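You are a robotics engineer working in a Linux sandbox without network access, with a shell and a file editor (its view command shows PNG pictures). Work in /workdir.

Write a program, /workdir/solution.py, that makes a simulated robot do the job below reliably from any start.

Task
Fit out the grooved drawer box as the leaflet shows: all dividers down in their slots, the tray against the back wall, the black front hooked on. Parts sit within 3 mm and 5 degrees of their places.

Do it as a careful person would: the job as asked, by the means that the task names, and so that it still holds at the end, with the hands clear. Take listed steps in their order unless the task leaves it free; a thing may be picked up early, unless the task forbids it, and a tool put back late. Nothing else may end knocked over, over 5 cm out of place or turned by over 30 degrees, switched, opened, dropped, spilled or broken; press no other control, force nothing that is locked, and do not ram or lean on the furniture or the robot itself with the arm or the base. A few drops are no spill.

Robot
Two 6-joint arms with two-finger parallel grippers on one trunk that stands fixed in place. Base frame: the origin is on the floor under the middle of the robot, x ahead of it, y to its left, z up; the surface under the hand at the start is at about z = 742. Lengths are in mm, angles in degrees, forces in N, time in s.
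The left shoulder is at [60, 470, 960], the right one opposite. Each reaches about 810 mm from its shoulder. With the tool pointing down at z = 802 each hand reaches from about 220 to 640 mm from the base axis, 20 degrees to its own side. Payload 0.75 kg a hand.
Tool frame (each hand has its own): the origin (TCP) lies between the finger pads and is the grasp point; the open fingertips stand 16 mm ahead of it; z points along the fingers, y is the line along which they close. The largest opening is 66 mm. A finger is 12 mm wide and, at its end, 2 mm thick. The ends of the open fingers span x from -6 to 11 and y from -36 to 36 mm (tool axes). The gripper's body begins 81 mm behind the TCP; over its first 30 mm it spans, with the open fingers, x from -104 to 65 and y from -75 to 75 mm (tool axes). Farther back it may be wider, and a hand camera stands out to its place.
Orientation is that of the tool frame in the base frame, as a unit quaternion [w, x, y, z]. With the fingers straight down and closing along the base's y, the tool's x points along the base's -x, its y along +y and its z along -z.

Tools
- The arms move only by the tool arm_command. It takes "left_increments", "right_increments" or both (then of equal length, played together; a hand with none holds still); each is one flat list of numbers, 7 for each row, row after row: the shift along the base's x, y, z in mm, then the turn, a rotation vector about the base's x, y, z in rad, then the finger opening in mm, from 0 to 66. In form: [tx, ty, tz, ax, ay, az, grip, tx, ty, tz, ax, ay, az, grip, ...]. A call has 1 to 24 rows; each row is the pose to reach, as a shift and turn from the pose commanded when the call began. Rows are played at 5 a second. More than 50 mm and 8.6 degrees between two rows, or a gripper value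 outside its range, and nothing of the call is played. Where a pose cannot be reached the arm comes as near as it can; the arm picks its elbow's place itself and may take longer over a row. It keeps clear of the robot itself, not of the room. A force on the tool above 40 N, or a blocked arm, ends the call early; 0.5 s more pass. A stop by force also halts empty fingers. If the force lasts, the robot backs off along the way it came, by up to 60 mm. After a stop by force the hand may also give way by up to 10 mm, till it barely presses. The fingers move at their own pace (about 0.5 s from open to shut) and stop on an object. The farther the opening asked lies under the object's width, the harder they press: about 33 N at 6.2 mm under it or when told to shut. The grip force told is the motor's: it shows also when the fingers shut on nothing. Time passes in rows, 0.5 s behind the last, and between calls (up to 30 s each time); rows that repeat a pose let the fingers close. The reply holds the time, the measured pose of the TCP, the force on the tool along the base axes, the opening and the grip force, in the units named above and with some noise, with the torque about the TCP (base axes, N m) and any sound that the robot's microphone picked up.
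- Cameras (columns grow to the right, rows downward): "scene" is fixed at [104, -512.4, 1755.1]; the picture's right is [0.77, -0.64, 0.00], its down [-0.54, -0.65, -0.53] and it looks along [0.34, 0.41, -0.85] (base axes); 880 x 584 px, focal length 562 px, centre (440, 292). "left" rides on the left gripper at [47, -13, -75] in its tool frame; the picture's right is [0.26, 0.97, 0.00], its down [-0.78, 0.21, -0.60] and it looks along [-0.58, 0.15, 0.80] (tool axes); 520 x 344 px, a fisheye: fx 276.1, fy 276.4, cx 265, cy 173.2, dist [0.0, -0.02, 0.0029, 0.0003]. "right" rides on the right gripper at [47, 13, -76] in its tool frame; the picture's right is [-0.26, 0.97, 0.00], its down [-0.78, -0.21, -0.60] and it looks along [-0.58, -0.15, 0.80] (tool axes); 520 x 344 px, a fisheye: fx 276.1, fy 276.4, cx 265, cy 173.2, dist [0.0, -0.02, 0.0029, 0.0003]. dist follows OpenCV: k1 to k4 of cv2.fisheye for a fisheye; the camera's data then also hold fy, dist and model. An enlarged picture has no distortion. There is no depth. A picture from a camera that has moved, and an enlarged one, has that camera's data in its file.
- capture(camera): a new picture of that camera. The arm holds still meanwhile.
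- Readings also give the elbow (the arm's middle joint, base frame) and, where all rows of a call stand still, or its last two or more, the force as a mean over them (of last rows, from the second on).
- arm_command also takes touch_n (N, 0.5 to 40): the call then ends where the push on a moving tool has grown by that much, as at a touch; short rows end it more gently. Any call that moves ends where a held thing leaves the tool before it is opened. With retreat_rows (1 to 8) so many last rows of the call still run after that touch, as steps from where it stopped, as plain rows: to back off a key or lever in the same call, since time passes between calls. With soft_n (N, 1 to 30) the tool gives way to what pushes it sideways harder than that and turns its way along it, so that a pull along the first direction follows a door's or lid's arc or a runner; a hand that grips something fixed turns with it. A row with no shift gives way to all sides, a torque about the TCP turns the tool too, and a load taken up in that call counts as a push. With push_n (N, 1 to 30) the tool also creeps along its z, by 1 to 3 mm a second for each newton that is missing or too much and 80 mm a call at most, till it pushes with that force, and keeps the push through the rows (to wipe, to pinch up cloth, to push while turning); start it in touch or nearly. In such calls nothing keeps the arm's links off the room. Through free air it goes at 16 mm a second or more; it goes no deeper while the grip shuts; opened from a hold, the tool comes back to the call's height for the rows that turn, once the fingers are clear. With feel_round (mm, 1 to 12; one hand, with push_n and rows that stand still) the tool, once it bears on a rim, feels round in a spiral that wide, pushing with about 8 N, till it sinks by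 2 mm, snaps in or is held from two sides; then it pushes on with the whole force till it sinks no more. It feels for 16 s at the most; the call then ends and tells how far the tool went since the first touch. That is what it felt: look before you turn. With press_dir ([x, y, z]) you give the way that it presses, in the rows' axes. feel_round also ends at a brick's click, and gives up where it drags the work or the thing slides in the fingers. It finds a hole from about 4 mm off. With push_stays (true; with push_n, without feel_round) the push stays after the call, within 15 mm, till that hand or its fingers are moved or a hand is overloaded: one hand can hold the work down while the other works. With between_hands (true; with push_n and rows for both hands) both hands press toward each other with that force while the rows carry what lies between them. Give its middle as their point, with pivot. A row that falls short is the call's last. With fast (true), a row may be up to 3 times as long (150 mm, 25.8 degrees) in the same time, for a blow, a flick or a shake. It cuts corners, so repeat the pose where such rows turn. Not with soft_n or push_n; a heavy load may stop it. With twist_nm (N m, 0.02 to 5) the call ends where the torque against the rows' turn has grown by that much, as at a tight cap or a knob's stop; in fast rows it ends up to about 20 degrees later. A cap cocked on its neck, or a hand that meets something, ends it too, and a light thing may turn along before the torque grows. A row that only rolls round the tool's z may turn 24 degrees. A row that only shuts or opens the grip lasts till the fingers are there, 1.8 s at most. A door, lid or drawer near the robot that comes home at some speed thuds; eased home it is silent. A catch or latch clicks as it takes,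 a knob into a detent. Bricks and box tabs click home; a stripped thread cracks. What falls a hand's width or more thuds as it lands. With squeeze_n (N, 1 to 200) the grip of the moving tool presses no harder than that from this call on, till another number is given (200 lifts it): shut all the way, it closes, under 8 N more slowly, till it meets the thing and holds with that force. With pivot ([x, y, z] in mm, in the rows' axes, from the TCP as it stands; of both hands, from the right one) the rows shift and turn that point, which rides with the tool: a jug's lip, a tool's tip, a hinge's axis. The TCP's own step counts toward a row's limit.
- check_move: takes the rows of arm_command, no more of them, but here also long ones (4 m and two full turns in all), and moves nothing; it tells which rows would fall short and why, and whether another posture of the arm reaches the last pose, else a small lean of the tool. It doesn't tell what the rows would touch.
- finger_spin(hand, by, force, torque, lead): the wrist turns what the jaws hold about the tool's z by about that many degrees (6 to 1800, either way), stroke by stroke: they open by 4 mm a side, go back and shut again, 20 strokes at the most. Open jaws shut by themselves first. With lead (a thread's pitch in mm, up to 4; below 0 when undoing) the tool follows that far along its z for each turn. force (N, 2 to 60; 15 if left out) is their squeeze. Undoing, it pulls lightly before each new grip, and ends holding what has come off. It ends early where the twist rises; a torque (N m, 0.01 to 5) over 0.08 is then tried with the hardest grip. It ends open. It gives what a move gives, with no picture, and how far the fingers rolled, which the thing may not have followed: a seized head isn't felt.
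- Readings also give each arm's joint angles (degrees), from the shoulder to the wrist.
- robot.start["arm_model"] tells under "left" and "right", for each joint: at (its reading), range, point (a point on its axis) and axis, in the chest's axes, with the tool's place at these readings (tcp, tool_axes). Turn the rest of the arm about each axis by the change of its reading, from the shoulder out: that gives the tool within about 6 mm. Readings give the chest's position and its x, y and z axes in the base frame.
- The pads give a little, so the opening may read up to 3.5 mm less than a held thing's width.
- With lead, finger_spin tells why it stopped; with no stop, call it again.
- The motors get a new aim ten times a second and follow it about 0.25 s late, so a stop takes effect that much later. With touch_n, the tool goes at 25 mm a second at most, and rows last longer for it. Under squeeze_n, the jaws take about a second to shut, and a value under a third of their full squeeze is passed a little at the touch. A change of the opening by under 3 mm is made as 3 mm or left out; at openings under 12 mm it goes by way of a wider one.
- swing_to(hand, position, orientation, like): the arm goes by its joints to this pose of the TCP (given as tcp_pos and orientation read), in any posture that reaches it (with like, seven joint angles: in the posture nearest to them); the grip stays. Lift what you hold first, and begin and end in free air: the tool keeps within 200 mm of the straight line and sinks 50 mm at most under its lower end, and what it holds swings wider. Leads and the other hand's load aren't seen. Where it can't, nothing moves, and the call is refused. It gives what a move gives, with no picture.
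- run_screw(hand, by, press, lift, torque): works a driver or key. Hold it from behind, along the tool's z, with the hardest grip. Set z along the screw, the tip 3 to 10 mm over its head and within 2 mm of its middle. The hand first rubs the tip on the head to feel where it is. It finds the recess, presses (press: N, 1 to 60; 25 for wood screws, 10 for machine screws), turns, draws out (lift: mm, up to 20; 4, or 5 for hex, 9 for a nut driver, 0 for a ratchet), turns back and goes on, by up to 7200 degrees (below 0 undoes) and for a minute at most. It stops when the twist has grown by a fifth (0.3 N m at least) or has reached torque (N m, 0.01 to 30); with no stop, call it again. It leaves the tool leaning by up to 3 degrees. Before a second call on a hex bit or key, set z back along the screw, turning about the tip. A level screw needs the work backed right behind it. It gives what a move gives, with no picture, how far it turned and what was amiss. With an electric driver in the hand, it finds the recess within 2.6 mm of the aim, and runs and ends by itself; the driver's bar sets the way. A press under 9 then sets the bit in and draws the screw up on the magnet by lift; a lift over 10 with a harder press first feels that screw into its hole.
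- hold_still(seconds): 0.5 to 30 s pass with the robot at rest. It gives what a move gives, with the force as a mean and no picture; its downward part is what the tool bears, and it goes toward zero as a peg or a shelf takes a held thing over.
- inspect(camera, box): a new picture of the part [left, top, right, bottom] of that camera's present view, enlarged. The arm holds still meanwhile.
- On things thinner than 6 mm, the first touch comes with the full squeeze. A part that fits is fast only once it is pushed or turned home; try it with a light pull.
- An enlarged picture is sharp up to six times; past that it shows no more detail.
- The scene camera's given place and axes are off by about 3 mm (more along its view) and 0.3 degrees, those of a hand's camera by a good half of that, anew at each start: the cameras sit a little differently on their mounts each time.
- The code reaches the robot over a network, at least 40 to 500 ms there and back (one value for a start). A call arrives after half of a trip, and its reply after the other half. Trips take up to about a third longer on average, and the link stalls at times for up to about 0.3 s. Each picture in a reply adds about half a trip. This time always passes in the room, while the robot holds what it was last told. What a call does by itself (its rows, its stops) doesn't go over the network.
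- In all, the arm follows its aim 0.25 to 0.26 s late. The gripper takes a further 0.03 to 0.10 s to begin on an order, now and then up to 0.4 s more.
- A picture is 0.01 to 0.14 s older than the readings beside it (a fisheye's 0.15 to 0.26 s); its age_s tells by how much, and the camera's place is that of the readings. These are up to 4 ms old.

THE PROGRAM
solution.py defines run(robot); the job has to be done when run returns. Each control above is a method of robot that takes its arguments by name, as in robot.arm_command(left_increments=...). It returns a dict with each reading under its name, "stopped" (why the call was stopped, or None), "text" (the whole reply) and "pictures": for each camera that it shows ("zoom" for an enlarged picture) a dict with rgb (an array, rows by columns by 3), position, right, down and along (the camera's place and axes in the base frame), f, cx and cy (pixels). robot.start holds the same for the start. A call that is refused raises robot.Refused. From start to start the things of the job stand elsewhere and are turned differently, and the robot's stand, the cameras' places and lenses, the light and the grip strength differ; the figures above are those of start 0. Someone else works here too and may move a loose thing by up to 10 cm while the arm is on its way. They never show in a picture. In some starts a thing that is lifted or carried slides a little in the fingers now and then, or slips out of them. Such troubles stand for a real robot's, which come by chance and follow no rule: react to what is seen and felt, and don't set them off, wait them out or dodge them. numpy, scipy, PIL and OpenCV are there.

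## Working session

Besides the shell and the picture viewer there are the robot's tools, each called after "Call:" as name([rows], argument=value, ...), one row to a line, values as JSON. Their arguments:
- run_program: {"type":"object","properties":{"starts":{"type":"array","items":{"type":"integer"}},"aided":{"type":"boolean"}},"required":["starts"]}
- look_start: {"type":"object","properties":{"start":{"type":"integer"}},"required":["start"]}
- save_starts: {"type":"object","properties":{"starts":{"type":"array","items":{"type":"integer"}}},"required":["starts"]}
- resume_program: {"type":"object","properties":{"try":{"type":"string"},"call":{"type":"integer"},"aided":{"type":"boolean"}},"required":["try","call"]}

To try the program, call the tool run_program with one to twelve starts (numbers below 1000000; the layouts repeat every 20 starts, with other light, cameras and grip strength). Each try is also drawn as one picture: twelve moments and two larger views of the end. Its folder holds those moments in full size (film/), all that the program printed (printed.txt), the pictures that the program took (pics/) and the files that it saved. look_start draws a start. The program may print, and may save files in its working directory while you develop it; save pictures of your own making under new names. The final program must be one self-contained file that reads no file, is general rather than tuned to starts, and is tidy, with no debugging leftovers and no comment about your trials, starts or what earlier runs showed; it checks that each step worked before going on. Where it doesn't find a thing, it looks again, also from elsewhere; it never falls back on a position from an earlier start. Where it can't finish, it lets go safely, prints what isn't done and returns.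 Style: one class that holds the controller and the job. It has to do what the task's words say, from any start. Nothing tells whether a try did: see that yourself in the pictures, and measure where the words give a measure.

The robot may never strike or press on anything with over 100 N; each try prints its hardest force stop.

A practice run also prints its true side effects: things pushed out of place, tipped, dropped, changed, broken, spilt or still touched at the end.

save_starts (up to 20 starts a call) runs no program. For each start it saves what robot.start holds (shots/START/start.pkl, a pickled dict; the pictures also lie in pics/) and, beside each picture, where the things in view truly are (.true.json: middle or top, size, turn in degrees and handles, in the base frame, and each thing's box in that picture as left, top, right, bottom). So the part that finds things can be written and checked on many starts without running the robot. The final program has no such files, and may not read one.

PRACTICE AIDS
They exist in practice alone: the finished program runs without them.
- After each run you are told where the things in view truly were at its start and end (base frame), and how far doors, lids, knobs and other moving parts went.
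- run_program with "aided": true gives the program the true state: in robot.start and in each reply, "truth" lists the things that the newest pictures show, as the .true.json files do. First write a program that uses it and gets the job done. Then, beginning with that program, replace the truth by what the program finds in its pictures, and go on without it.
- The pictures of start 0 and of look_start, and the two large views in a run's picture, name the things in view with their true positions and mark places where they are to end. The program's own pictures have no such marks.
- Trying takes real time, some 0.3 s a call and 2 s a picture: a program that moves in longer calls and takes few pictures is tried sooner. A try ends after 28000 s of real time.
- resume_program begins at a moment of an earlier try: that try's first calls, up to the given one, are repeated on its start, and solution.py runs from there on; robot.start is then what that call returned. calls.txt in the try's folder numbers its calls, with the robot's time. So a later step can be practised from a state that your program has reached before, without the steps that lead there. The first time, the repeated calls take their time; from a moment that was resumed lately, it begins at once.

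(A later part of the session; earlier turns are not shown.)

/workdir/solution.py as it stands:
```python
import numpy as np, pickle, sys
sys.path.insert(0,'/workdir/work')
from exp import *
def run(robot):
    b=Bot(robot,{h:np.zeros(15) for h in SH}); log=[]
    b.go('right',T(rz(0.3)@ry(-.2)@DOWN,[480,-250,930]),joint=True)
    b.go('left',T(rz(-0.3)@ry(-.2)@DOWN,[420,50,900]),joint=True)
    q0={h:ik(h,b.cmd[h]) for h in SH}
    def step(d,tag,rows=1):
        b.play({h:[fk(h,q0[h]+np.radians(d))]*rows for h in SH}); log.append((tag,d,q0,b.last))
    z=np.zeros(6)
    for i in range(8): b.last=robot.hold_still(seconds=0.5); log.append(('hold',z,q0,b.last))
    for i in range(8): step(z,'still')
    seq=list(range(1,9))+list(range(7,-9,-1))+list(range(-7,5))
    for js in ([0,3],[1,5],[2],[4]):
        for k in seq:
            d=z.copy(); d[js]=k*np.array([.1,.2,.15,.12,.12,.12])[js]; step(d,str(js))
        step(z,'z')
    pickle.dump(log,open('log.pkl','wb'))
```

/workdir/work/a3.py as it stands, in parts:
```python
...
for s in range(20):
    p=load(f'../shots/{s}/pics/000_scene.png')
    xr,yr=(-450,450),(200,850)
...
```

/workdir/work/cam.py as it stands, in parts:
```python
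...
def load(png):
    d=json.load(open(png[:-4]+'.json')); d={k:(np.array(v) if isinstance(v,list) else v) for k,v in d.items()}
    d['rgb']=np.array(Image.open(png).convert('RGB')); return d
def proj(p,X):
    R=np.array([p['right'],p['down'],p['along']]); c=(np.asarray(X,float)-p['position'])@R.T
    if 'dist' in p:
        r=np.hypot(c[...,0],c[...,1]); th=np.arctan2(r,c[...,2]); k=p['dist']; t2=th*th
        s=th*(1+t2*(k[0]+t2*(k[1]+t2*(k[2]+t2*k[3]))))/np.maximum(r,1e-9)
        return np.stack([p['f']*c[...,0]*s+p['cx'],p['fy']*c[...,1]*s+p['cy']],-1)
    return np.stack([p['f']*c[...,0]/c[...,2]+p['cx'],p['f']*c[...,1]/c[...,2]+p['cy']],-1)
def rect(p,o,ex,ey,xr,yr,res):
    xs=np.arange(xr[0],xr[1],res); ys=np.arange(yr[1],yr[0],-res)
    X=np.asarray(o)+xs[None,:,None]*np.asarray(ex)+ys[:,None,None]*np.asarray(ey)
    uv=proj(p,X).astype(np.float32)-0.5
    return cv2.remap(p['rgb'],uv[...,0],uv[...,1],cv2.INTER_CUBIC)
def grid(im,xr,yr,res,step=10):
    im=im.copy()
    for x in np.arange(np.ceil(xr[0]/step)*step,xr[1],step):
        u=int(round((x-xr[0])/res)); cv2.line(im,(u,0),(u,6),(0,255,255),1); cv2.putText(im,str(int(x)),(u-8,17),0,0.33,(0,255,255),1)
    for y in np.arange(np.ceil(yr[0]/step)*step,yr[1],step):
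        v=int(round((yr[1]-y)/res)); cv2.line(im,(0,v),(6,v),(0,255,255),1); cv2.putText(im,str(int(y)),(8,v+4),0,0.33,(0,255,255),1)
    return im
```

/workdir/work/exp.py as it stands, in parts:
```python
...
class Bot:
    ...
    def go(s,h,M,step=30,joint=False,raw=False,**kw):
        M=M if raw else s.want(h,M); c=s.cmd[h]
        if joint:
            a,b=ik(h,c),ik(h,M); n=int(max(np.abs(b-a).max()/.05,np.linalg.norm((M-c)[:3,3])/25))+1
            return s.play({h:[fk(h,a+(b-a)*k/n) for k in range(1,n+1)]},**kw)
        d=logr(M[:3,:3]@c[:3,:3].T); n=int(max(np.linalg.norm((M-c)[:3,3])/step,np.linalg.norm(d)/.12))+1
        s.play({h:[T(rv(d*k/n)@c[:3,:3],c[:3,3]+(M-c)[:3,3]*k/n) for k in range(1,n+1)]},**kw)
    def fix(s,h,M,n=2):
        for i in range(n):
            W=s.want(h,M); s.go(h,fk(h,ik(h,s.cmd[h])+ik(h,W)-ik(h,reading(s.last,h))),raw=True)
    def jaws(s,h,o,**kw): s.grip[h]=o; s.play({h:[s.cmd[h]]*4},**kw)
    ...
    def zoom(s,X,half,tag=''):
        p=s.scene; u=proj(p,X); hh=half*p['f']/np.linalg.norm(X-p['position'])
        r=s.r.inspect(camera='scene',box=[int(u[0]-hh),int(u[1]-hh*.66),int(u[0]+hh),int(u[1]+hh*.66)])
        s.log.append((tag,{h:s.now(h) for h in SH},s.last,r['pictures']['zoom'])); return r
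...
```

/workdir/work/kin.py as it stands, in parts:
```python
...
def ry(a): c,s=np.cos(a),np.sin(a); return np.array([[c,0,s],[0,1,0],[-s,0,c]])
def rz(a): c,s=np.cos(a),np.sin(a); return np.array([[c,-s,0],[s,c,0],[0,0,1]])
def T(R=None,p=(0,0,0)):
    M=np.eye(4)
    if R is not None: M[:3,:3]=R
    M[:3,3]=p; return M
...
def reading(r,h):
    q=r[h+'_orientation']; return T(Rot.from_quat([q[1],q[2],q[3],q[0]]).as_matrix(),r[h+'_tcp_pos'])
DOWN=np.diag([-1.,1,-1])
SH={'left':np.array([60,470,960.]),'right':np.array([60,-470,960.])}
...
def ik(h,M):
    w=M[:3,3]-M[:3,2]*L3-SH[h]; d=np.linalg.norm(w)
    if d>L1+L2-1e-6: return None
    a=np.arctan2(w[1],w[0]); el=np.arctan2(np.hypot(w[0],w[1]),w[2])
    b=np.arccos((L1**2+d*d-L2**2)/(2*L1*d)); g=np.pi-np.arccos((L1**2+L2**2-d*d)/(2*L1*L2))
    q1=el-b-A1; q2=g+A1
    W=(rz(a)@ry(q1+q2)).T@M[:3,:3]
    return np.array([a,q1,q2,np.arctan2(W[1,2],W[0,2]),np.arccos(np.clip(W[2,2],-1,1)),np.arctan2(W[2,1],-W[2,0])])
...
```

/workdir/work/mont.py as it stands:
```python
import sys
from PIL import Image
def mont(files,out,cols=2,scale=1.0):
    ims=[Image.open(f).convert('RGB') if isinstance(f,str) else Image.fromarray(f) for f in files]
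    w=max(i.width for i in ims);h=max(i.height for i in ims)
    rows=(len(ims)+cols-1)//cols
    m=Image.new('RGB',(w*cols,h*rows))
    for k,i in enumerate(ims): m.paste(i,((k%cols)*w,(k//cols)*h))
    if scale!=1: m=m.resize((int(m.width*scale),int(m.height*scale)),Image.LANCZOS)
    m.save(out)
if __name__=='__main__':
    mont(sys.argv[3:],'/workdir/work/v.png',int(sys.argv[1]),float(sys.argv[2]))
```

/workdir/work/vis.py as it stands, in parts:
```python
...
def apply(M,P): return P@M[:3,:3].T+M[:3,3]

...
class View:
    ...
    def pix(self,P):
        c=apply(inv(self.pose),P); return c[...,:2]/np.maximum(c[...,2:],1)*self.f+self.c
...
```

View /workdir/work/v.png

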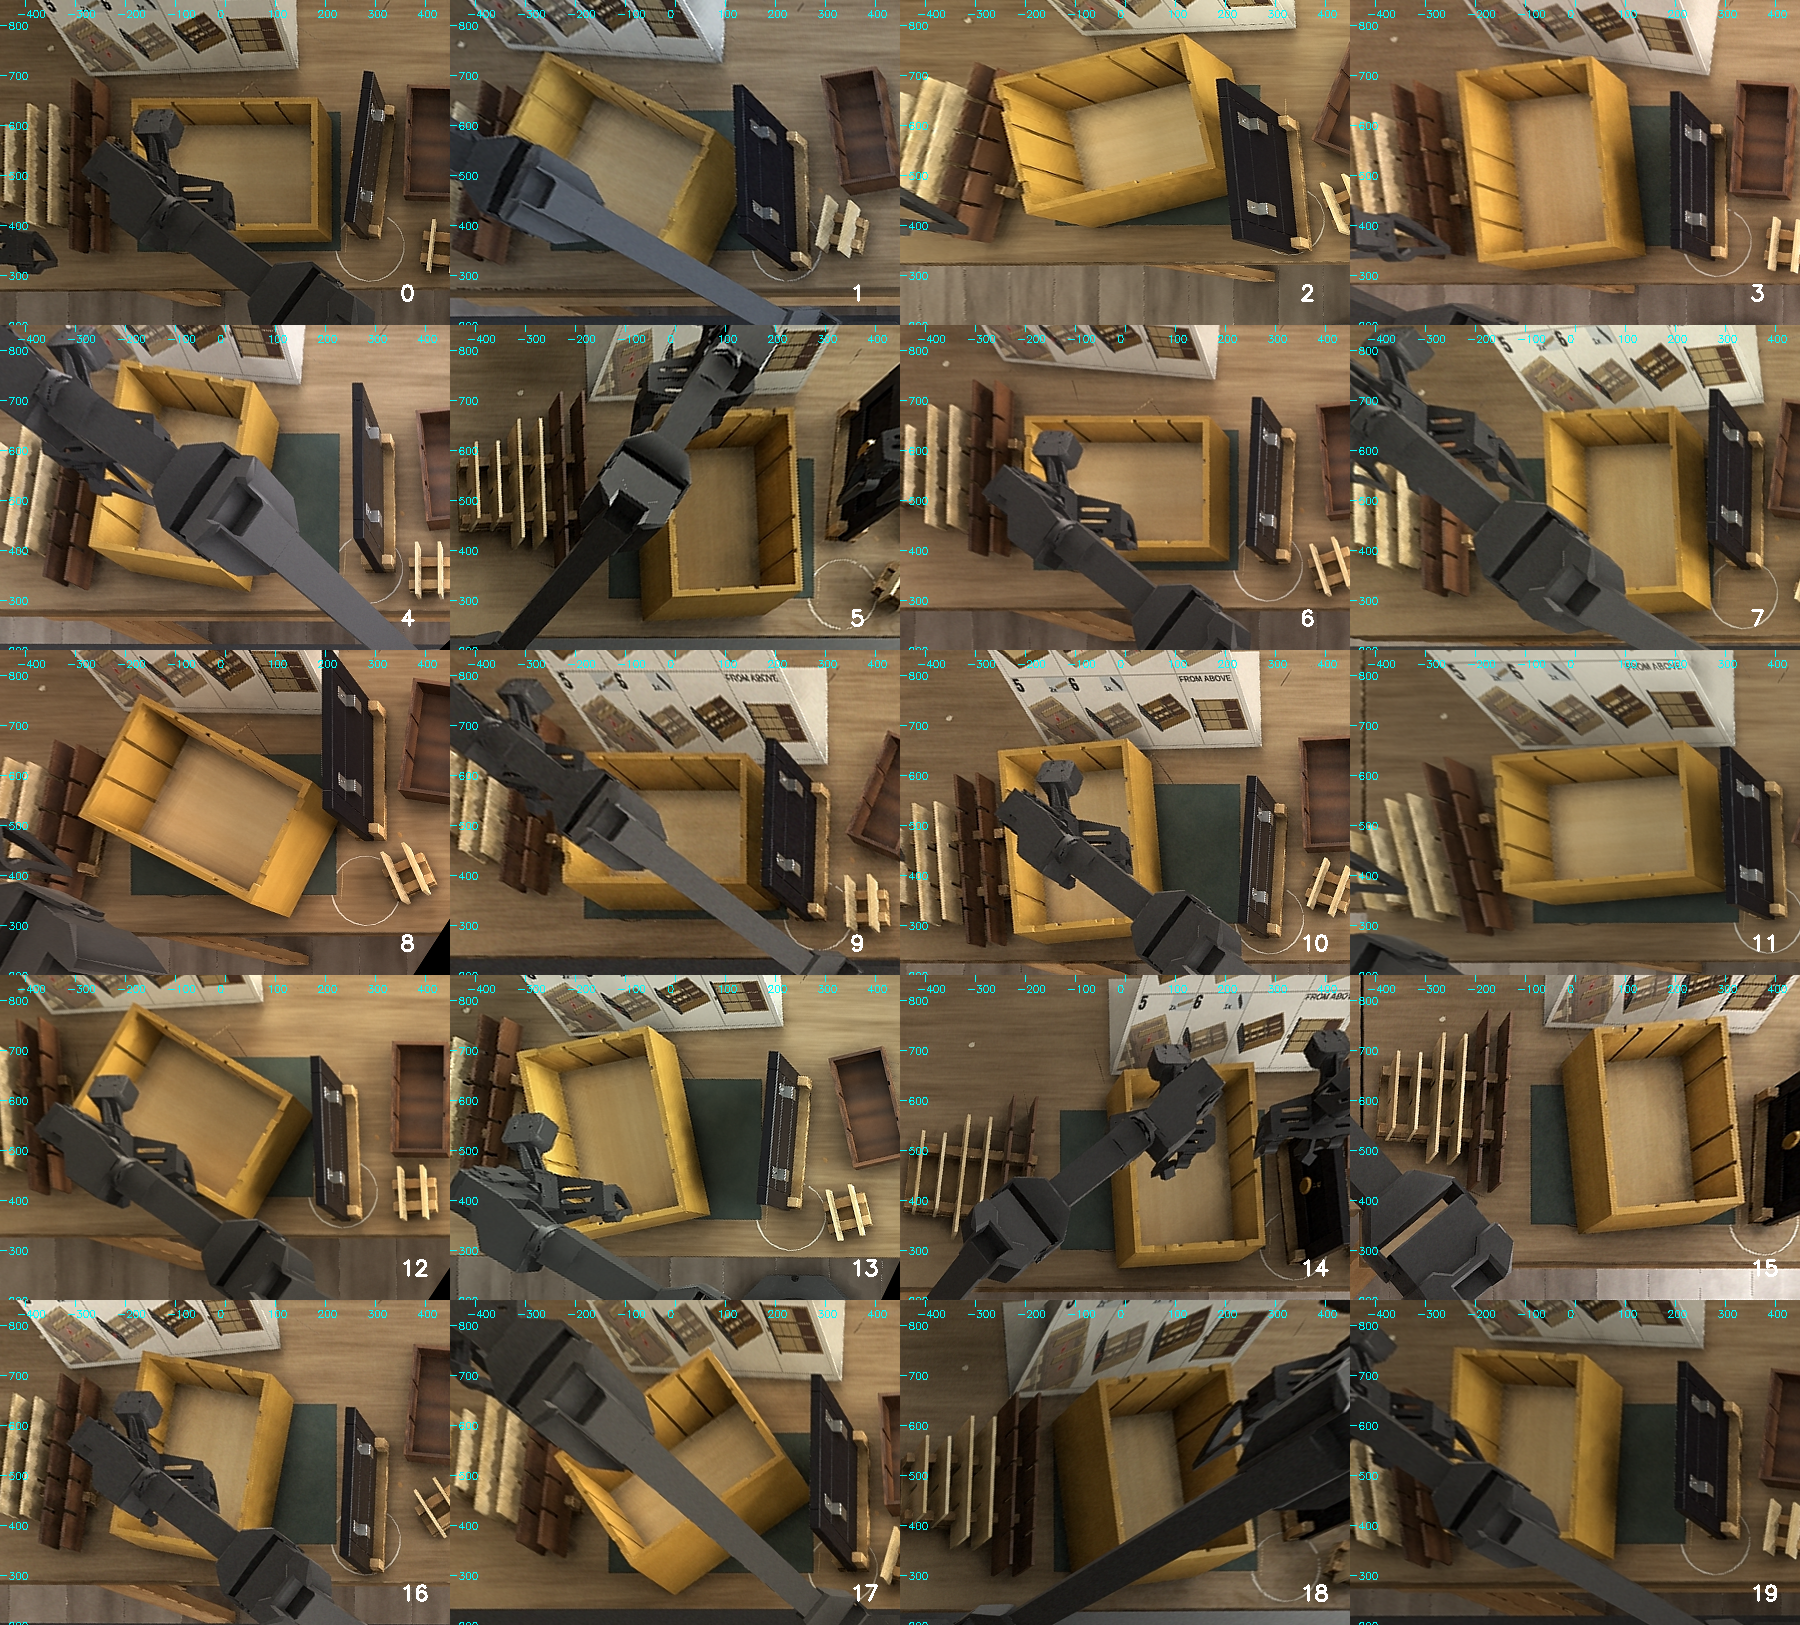

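```bash
cd /workdir/work; cat > a4.py <<'E'
import json,numpy as np,cv2
from cam import *
from mont import mont
ims=[]
for s in (0,1,5,6,9,15,14,10):
    p=load(f'../shots/{s}/pics/000_scene.png'); print(s,p['position'])
    xr,yr=(-700,700),(-100,330)
    im=rect(p,[0,0,833],[0,-1,0],[1,0,0],xr,yr,1.6)
    im=np.clip((im/255.)**.6*255,0,255).astype(np.uint8)
    im=grid(im,xr,yr,1.6,50); cv2.putText(im,str(s),(800,250),0,0.7,(255,255,255),2); ims.append(im)
mont(ims,'v.png',2,1.0)
E
python3 a4.py; ls ../runs/007_start3/pics ../runs/006_start3/pics | head -80; cat ../runs/007_start3/solution.py
```

```text
0 [ 104.  -512.4 1755.1]
1 [ -383.7 -1196.1  1931.4]
5 [-473.4  964.9 2097. ]
6 [ -13.2 -763.7 2010.6]
9 [ -451.2 -1174.8  2063.8]
15 [ -77.3  715.3 1724.2]
14 [-178.5  560.6 2059.1]
10 [ -31.  -719.9 2019.8]
../runs/006_start3/pics:
000_left.json
000_left.png
000_right.json
000_right.png
000_scene.json
000_scene.png
003_scene.json
003_scene.png
005_zoom.json
005_zoom.png
007_zoom.json
007_zoom.png
009_zoom.json
009_zoom.png
013_zoom.json
013_zoom.png
016_zoom.json
016_zoom.png
020_zoom.json
020_zoom.png
024_zoom.json
024_zoom.png
028_zoom.json
028_zoom.png
033_zoom.json
033_zoom.png
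036_zoom.json
036_zoom.png
040_zoom.json
040_zoom.png
043_zoom.json
043_zoom.png
047_zoom.json
047_zoom.png
051_zoom.json
051_zoom.png
056_zoom.json
056_zoom.png
060_zoom.json
060_zoom.png
063_zoom.json
063_zoom.png
067_zoom.json
067_zoom.png
071_zoom.json
071_zoom.png
075_zoom.json
075_zoom.png
080_zoom.json
080_zoom.png
084_zoom.json
084_zoom.png
087_zoom.json
087_zoom.png
091_zoom.json
091_zoom.png
094_zoom.json
094_zoom.png
099_zoom.json
099_zoom.png
104_zoom.json
104_zoom.png
107_zoom.json
107_zoom.png
111_zoom.json
111_zoom.png
114_zoom.json
114_zoom.png
118_zoom.json
118_zoom.png
122_zoom.json
122_zoom.png
127_zoom.json
127_zoom.png
131_zoom.json
131_zoom.png
134_zoom.json
134_zoom.png
138_zoom.json
import numpy as np, pickle, sys
sys.path.insert(0,'/workdir/work')
from exp import *
def run(robot):
    b=Bot(robot,pickle.load(open('/workdir/work/X3.pkl','rb')))
    up=lambda M,d:T(None,[0,0,d])@M
    b.go('right',T(rz(1.3)@DOWN,[130,-200,1000]),joint=True)
    L=T(rz(np.radians(9)),[493,236,790])
    for s,th in ((-60,-0.35),):
        G=L@T(ry(th)@DOWN,[s,0,-5]); b.grip['left']=24
        b.go('left',up(G,70),joint=True); b.go('left',up(G,25)); b.fix('left',up(G,25)); b.go('left',up(b.cmd['left'],-25),8,raw=True); b.show('left','at')
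        b.jaws('left',0); b.show('left','shut'); b.zoom(L[:3,3]+[0,0,40],230,'shut')
        c=b.cmd['left']; b.go('left',up(c,110),15,raw=True); b.show('left','up'); b.zoom(L[:3,3]+[0,0,140],230,'up')
        robot.capture(camera='left')
        b.last=robot.hold_still(seconds=10); b.zoom(L[:3,3]+[0,0,140],230,'up2')
        b.go('left',up(b.cmd['left'],-85),15,raw=True); b.fix('left',up(G,25)); b.go('left',up(b.cmd['left'],-25),5,raw=True); b.show('left','down'); b.jaws('left',24)
        b.go('left',up(G,120))
    # box drag
    B=T(rz(np.radians(-173.4)),[491,-2,827])
    Gs={'left':T(rz(np.pi)@DOWN,[110,-116,-5]),'right':T(rz(np.pi)@DOWN,[110,116,-5])}
    for h in SH:
        G=B@Gs[h]; b.grip[h]=44; b.go(h,up(G,90),joint=True); b.go(h,up(G,30)); b.fix(h,up(G,30)); b.go(h,up(b.cmd[h],-30),10,raw=True); b.jaws(h,0); b.show(h,'pinch')
    b.zoom(B[:3,3],300,'pinched')
    off={h:(b.cmd[h]-b.want(h,B@Gs[h]))[:3,3] for h in SH}
    for d,yaw in (([-40,0,0],0),([-70,0,0],0),([-70,-20,0],-15),([-70,-20,0],-35)):
        N=T(rz(np.radians(-173.4+yaw)),np.array([491,-2,827])+d)
        dd=logr(N[:3,:3]@B[:3,:3].T)
        path=[T(rv(dd*k/8)@B[:3,:3],B[:3,3]+(N-B)[:3,3]*k/8) for k in range(1,9)]
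        b.play({h:[T(None,off[h])@b.want(h,P@Gs[h]) for P in path] for h in SH}); B=N
        for h in SH: b.show(h,'drag'); print('   want',(B@Gs[h])[:3,3].round(1))
        r=b.zoom(B[:3,3],300,'drag'); print([ (t['centre'],t['yaw'],t['tilt']) for t in r['truth'] if 'box' in t['name']])
    for h in SH: b.jaws(h,44); b.go(h,up(b.cmd[h],120),raw=True)
    pickle.dump(b.log,open('log.pkl','wb'))
```

View /workdir/work/v.png

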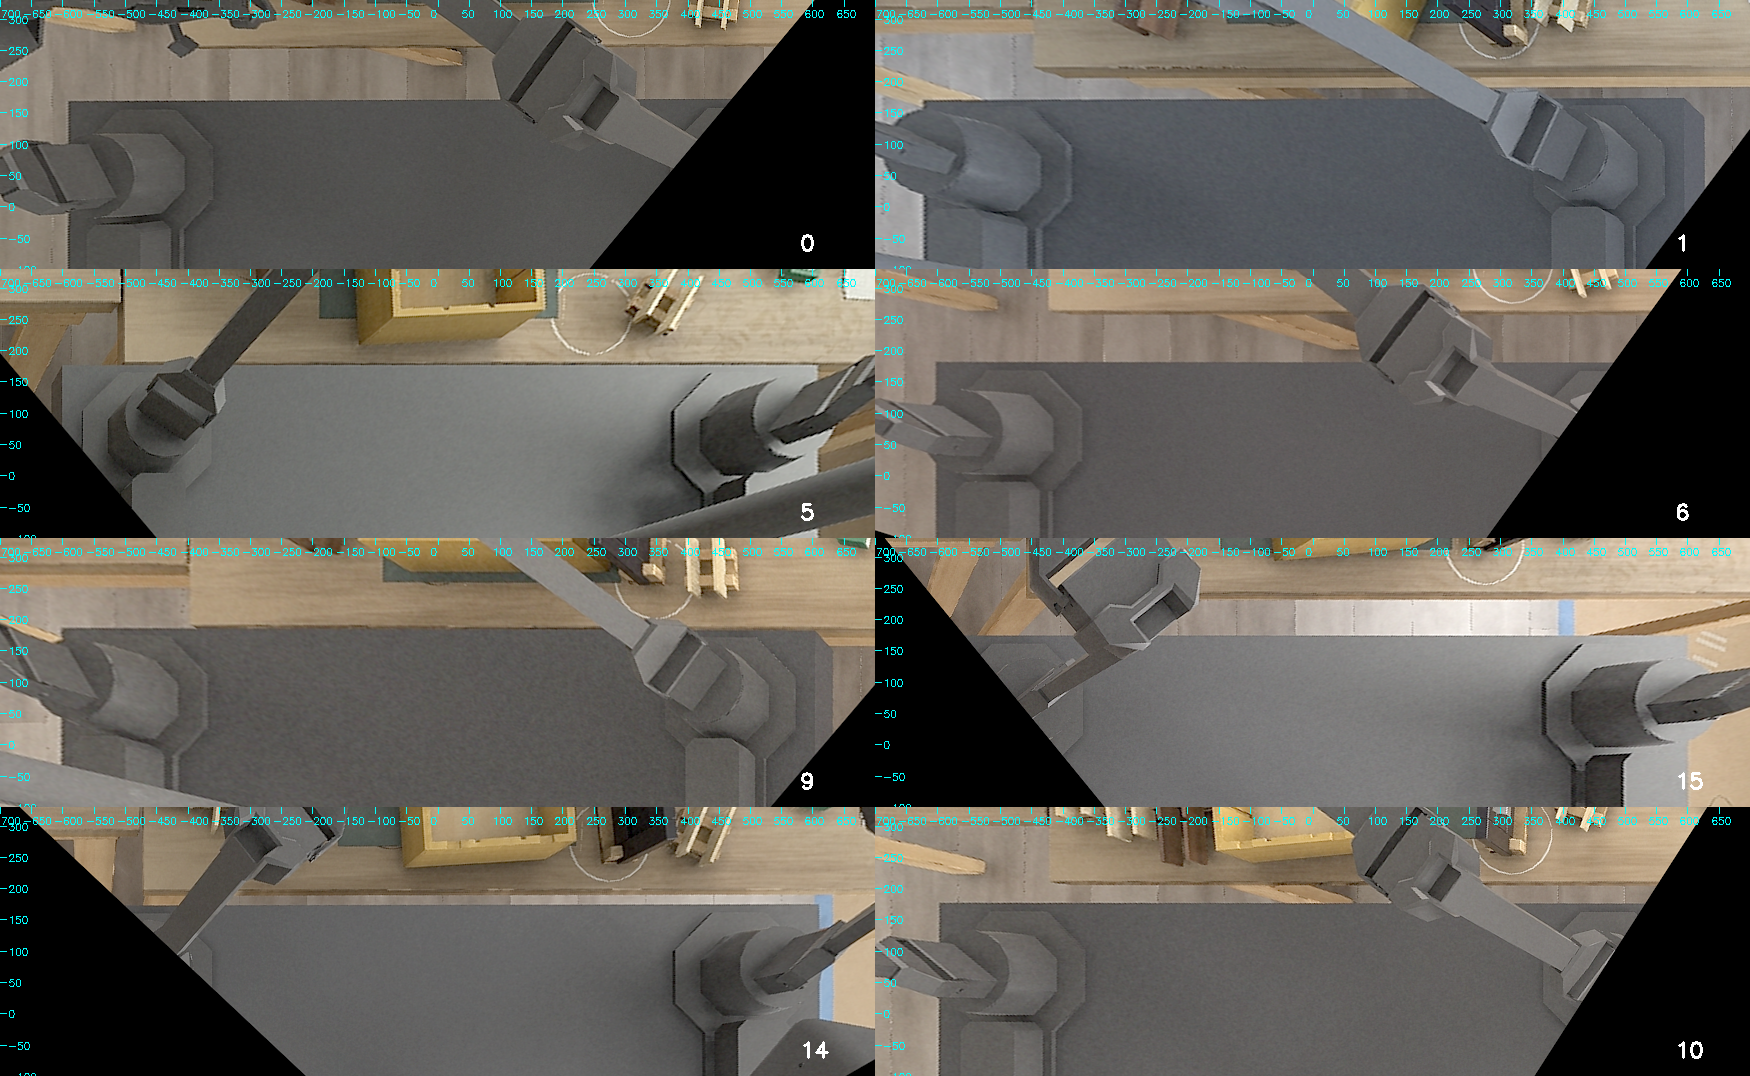

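```bash
cd /workdir/work; cat > a5.py <<'E'
import pickle,numpy as np,cv2
from vis import *
from mont import mont
from exp import *
log=pickle.load(open('../runs/007_start3/log.pkl','rb'))
X=pickle.load(open('X3.pkl','rb'))
def hand(o):
    g=o/2
    S=[[-38,38,-62,62,-135,-81],[-25,25,-32,32,-215,-135],[-104,-35,-24,24,-135,-85],[38,68,-30,30,-105,-68]]
    for s in (1,-1):
        for x0,x1,t,z0,z1 in ((-6,11,5,-10,16),(-12,16,13,-35,-10),(-20,22,24,-60,-35),(-28,28,32,-81,-60)):
            S.append([x0,x1,*sorted([s*g,s*(g+t)]),z0,z1])
    return np.array(S,float).reshape(-1,3,2)
def wire(im,v,M,S,col):
    for b in S:
        c=np.array([[b[0,i],b[1,j],b[2,k]] for i in (0,1) for j in (0,1) for k in (0,1)]); u=v.pix(apply(M,c))
        for i in range(8):
            for d in (1,2,4):
                if not i&d: cv2.line(im,tuple(u[i].astype(int)),tuple(u[i|d].astype(int)),col,1,cv2.LINE_AA)
ims=[]
for i in (0,1,3,7):
    tag,now,last,pic=log[i]; v=View(pic); im=np.clip((v.rgb/255.)**.55*255,0,255).astype(np.uint8)
    for h in SH:
        wire(im,v,now[h],hand(last[h+'_opening']),(0,255,255))
        q=ik(h,reading(last,h)); R2=rz(q[0])@ry(q[1]); e=SH[h]+R2@np.array([59.55,0,300]); R3=R2@ry(q[2])
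        wire(im,v,T(R2,SH[h]),np.array([[-30,30,-50,50,-30,70],[-16,16,-16,16,70,270],[-25,85,-50,50,260,330]],float).reshape(-1,3,2),(255,0,255))
        wire(im,v,T(R3,e),np.array([[-25,25,-50,50,-25,60],[-16,16,-16,16,60,150],[-28,28,-35,35,150,325]],float).reshape(-1,3,2),(255,0,0))
    ims.append(im)
mont(ims,'v.png',2,1.0)
E
python3 a5.py
```

```text
(no output)
```

View /workdir/work/v.png

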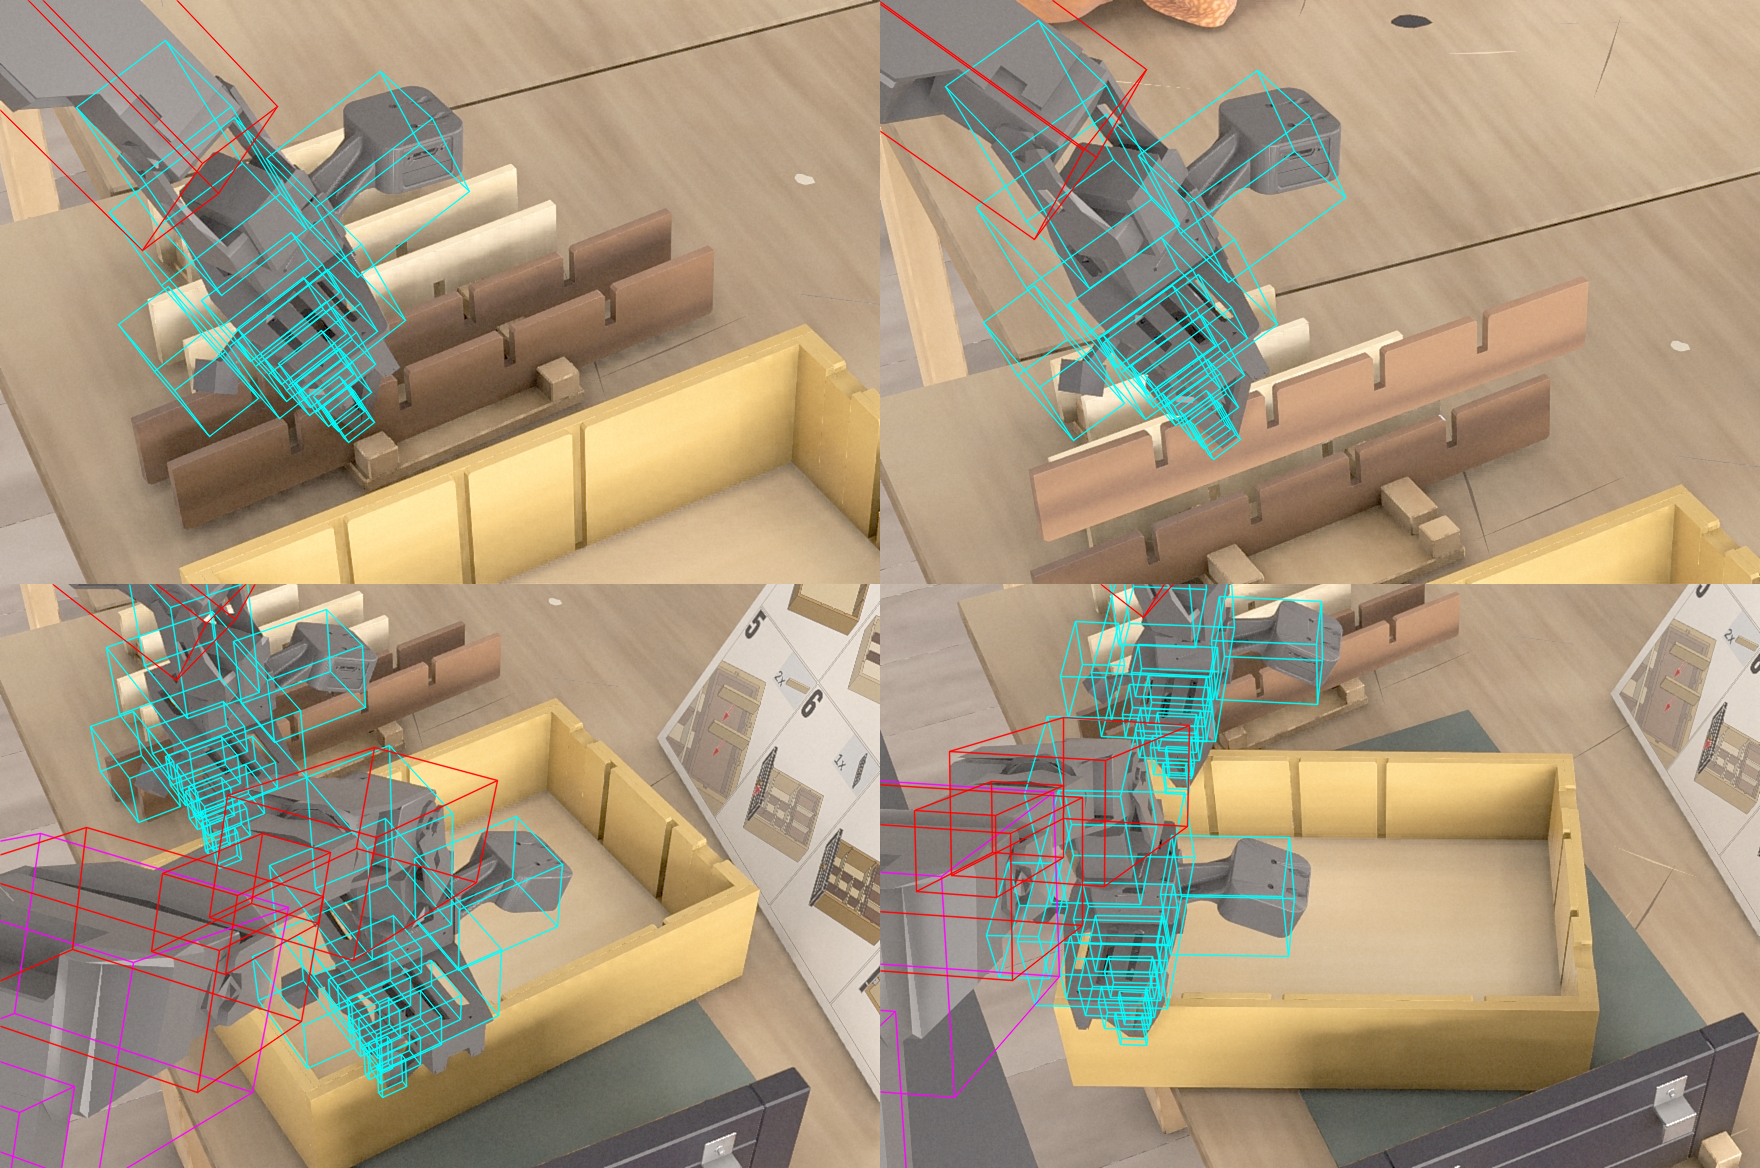

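```bash
cd /workdir; cat > solution.py <<'E'
import numpy as np, pickle, sys
sys.path.insert(0,'/workdir/work')
from exp import *
def run(robot):
    b=Bot(robot,pickle.load(open('/workdir/work/X3.pkl','rb')))
    b.go('right',T(rz(1.3)@DOWN,[130,-200,1000]),joint=True)
    p=np.array([520,200,1000.]); eye=b.scene['position']; d=(eye-p)/np.linalg.norm(eye-p)
    z=np.array([0.8,-0.2,-0.5]); z-=z@d*d; z/=np.linalg.norm(z)
    for x in (d,np.cross(d,z)):
        R=np.array([x,np.cross(z,x),z]).T
        if abs(ik('left',T(R,p))[5])>2.6: R=R@rz(np.pi)
        M=T(R,p); print(np.degrees(ik('left',M)))
        b.go('left',M,joint=True); b.fix('left',M)
        for o in (66,6):
            b.jaws('left',o); b.zoom(p-z*90,220,str(o))
    pickle.dump(b.log,open('log.pkl','wb'))
E
```

```text
(no output)
```

Call:
run_program(starts=[3], aided=true)

```text
start 3: the program crashed; ended at 23 s after 10 calls; force stops 0; side effects: none; picture: runs/009_start3/film.png
truly, at the start (base frame, mm): grooved drawer box middle [491.0, -2.0, 784.0], turned -173.0 degrees; long divider middle [493.0, 236.0, 769.0], turned 9.0 degrees; cross divider middle [481.0, 320.0, 769.0], turned 9.0 degrees; short divider middle [468.0, 403.0, 769.0], turned 9.0 degrees; long divider middle [487.0, 278.0, 769.0], turned 9.0 degrees; cross divider middle [474.0, 361.0, 769.0], turned 9.0 degrees; short divider middle [462.0, 444.0, 769.0], turned 9.0 degrees; top tray middle [558.0, -384.0, 755.0], turned -93.0 degrees; tray divider middle [354.0, -406.0, 761.0], turned -6.0 degrees; tray divider middle [349.0, -450.0, 761.0], turned -6.0 degrees; hook-on drawer front middle [457.0, -274.0, 805.0], turned -90.0 degrees; divider holder middle [477.0, 340.0, 751.0], turned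 -81.0 degrees; front holder middle [457.0, -275.0, 754.0], turned -90.0 degrees
truly, at the end (base frame, mm): grooved drawer box middle [491.0, -2.0, 784.0], turned -173.0 degrees; long divider middle [493.0, 236.0, 769.0], turned 9.0 degrees; cross divider middle [481.0, 320.0, 769.0], turned 9.0 degrees; short divider middle [468.0, 403.0, 769.0], turned 9.0 degrees; long divider middle [487.0, 278.0, 769.0], turned 9.0 degrees; cross divider middle [474.0, 361.0, 769.0], turned 9.0 degrees; short divider middle [462.0, 444.0, 769.0], turned 9.0 degrees; top tray middle [558.0, -384.0, 755.0], turned -93.0 degrees; tray divider middle [354.0, -406.0, 761.0], turned -6.0 degrees; tray divider middle [349.0, -450.0, 761.0], turned -6.0 degrees; hook-on drawer front middle [457.0, -274.0, 805.0], turned -90.0 degrees; divider holder middle [477.0, 340.0, 751.0], turned -81.0 degrees; small holder middle [351.0, -428.0, 747.0], turned -96.0 degrees; front holder middle [457.0, -275.0, 754.0], turned -90.0 degrees; drawer leaflet middle [818.0, -72.0, 873.0], turned -98.0 degrees
[ -28.20759095    8.73211198  117.05277283 -157.63864488   15.65204581
   37.63353804]
Traceback (most recent call last):
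  File "solution.py", line 15, in run
    b.jaws('left',o); b.zoom(p-z*90,220,str(o))
                      ~~~~~~^^^^^^^^^^^^^^^^^^^
  File "/workdir/work/exp.py", line 51, in zoom
    r=s.r.inspect(camera='scene',box=[int(u[0]-hh),int(u[1]-hh*.66),int(u[0]+hh),int(u[1]+hh*.66)])
Refused: -2 is not a number from 0 to 584
```

```bash
cd /workdir; sed -i 's/p=np.array(\[520,200,1000.\])/p=np.array([480,60,960.])/; s/z=np.array(\[0.8,-0.2,-0.5\])/z=np.array([0.3,-0.9,-0.5])/' solution.py; sed -i 's/box=\[int(u\[0\]-hh),int(u\[1\]-hh\*.66)/box=[int(u[0]-hh),max(0,int(u[1]-hh*.66))/' work/exp.py; cd work; python3 - <<'E'
import pickle
from kin import *
d=pickle.load(open('../shots/3/start.pkl','rb')); eye=np.array(d['pictures']['scene']['position']); print(eye)
p=np.array([480,60,960.]); d=(eye-p)/np.linalg.norm(eye-p)
for z in ([0.3,-0.9,-0.5],[.8,-.6,-.5]):
  z=np.array(z); z-=z@d*d; z/=np.linalg.norm(z); print(z)
  for x in (d,np.cross(d,z)):
    R=np.array([x,np.cross(z,x),z]).T; print(np.degrees(ik('left',T(R,p))))
E
```

```text
[ 165.1 -709.2 1576.5]
[ 0.37203759 -0.66846536 -0.64400473]
[-38.65041857  22.56803879  92.16159521 -45.09407816  24.14279405
 -83.90784982]
[ -38.65041857   22.56803879   92.16159521  -45.09407816   24.14279405
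 -173.90784982]
[ 0.69211653 -0.60222634 -0.397867  ]
[-45.79813805  21.0602151  105.5874902  161.38211551  13.82804563
  65.71951504]
[-45.79813805  21.0602151  105.5874902  161.38211551  13.82804563
 -24.28048496]
```

Call:
run_program(starts=[3], aided=true)

```text
start 3: the program ran to its end; ended at 32 s after 18 calls; force stops 0; side effects: none; picture: runs/010_start3/film.png
truly, at the start (base frame, mm): grooved drawer box middle [491.0, -2.0, 784.0], turned -173.0 degrees; long divider middle [493.0, 236.0, 769.0], turned 9.0 degrees; cross divider middle [481.0, 320.0, 769.0], turned 9.0 degrees; short divider middle [468.0, 403.0, 769.0], turned 9.0 degrees; long divider middle [487.0, 278.0, 769.0], turned 9.0 degrees; cross divider middle [474.0, 361.0, 769.0], turned 9.0 degrees; short divider middle [462.0, 444.0, 769.0], turned 9.0 degrees; top tray middle [558.0, -384.0, 755.0], turned -93.0 degrees; tray divider middle [354.0, -406.0, 761.0], turned -6.0 degrees; tray divider middle [349.0, -450.0, 761.0], turned -6.0 degrees; hook-on drawer front middle [457.0, -274.0, 805.0], turned -90.0 degrees; divider holder middle [477.0, 340.0, 751.0], turned -81.0 degrees; front holder middle [457.0, -275.0, 754.0], turned -90.0 degrees
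truly, at the end (base frame, mm): grooved drawer box middle [491.0, -2.0, 784.0], turned -173.0 degrees; long divider middle [493.0, 236.0, 769.0], turned 9.0 degrees; cross divider middle [481.0, 320.0, 769.0], turned 9.0 degrees; short divider middle [468.0, 403.0, 769.0], turned 9.0 degrees; long divider middle [487.0, 278.0, 769.0], turned 9.0 degrees; cross divider middle [474.0, 361.0, 769.0], turned 9.0 degrees; short divider middle [462.0, 444.0, 769.0], turned 9.0 degrees; top tray middle [558.0, -384.0, 755.0], turned -93.0 degrees; tray divider middle [354.0, -406.0, 761.0], turned -6.0 degrees; tray divider middle [349.0, -450.0, 761.0], turned -6.0 degrees; hook-on drawer front middle [457.0, -274.0, 805.0], turned -90.0 degrees; divider holder middle [477.0, 340.0, 751.0], turned -81.0 degrees; drawer leaflet middle [818.0, -72.0, 873.0], turned -98.0 degrees; front holder middle [457.0, -275.0, 754.0], turned -90.0 degrees; small holder middle [351.0, -428.0, 747.0], turned -96.0 degrees
[-38.65041857  22.56803879  92.16159521 -45.09407816  24.14279405
 -83.90784982]
[-38.65041857  22.56803879  92.16159521 -45.09407816  24.14279405
   6.09215018]
```

```bash
cd /workdir/work; cat > a6.py <<'E'
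import pickle,numpy as np,cv2
from vis import *
from mont import mont
from cam import *
log=pickle.load(open('../runs/010_start3/log.pkl','rb'))
ims=[]
for i,(tag,now,last,pic) in enumerate(log):
    M=now['left']; ex=M[:3,1] if i<2 else M[:3,0]
    xr,yr=(-140,140),(-40,260)
    im=rect(pic,M[:3,3],ex,-M[:3,2],xr,yr,0.45); im=np.clip((im/255.)**.55*255,0,255).astype(np.uint8)
    im=grid(im,xr,yr,0.45,20)
    for x in range(-140,140,20):
        for y in range(-40,260,20): cv2.circle(im,(int((x+140)/.45),int((260-y)/.45)),1,(255,0,0) if x*y else (255,255,0),-1)
    ims.append(im)
mont(ims[:1]+ims[1:3],'v.png',3,1.0)
E
python3 a6.py
```

```text
(no output)
```

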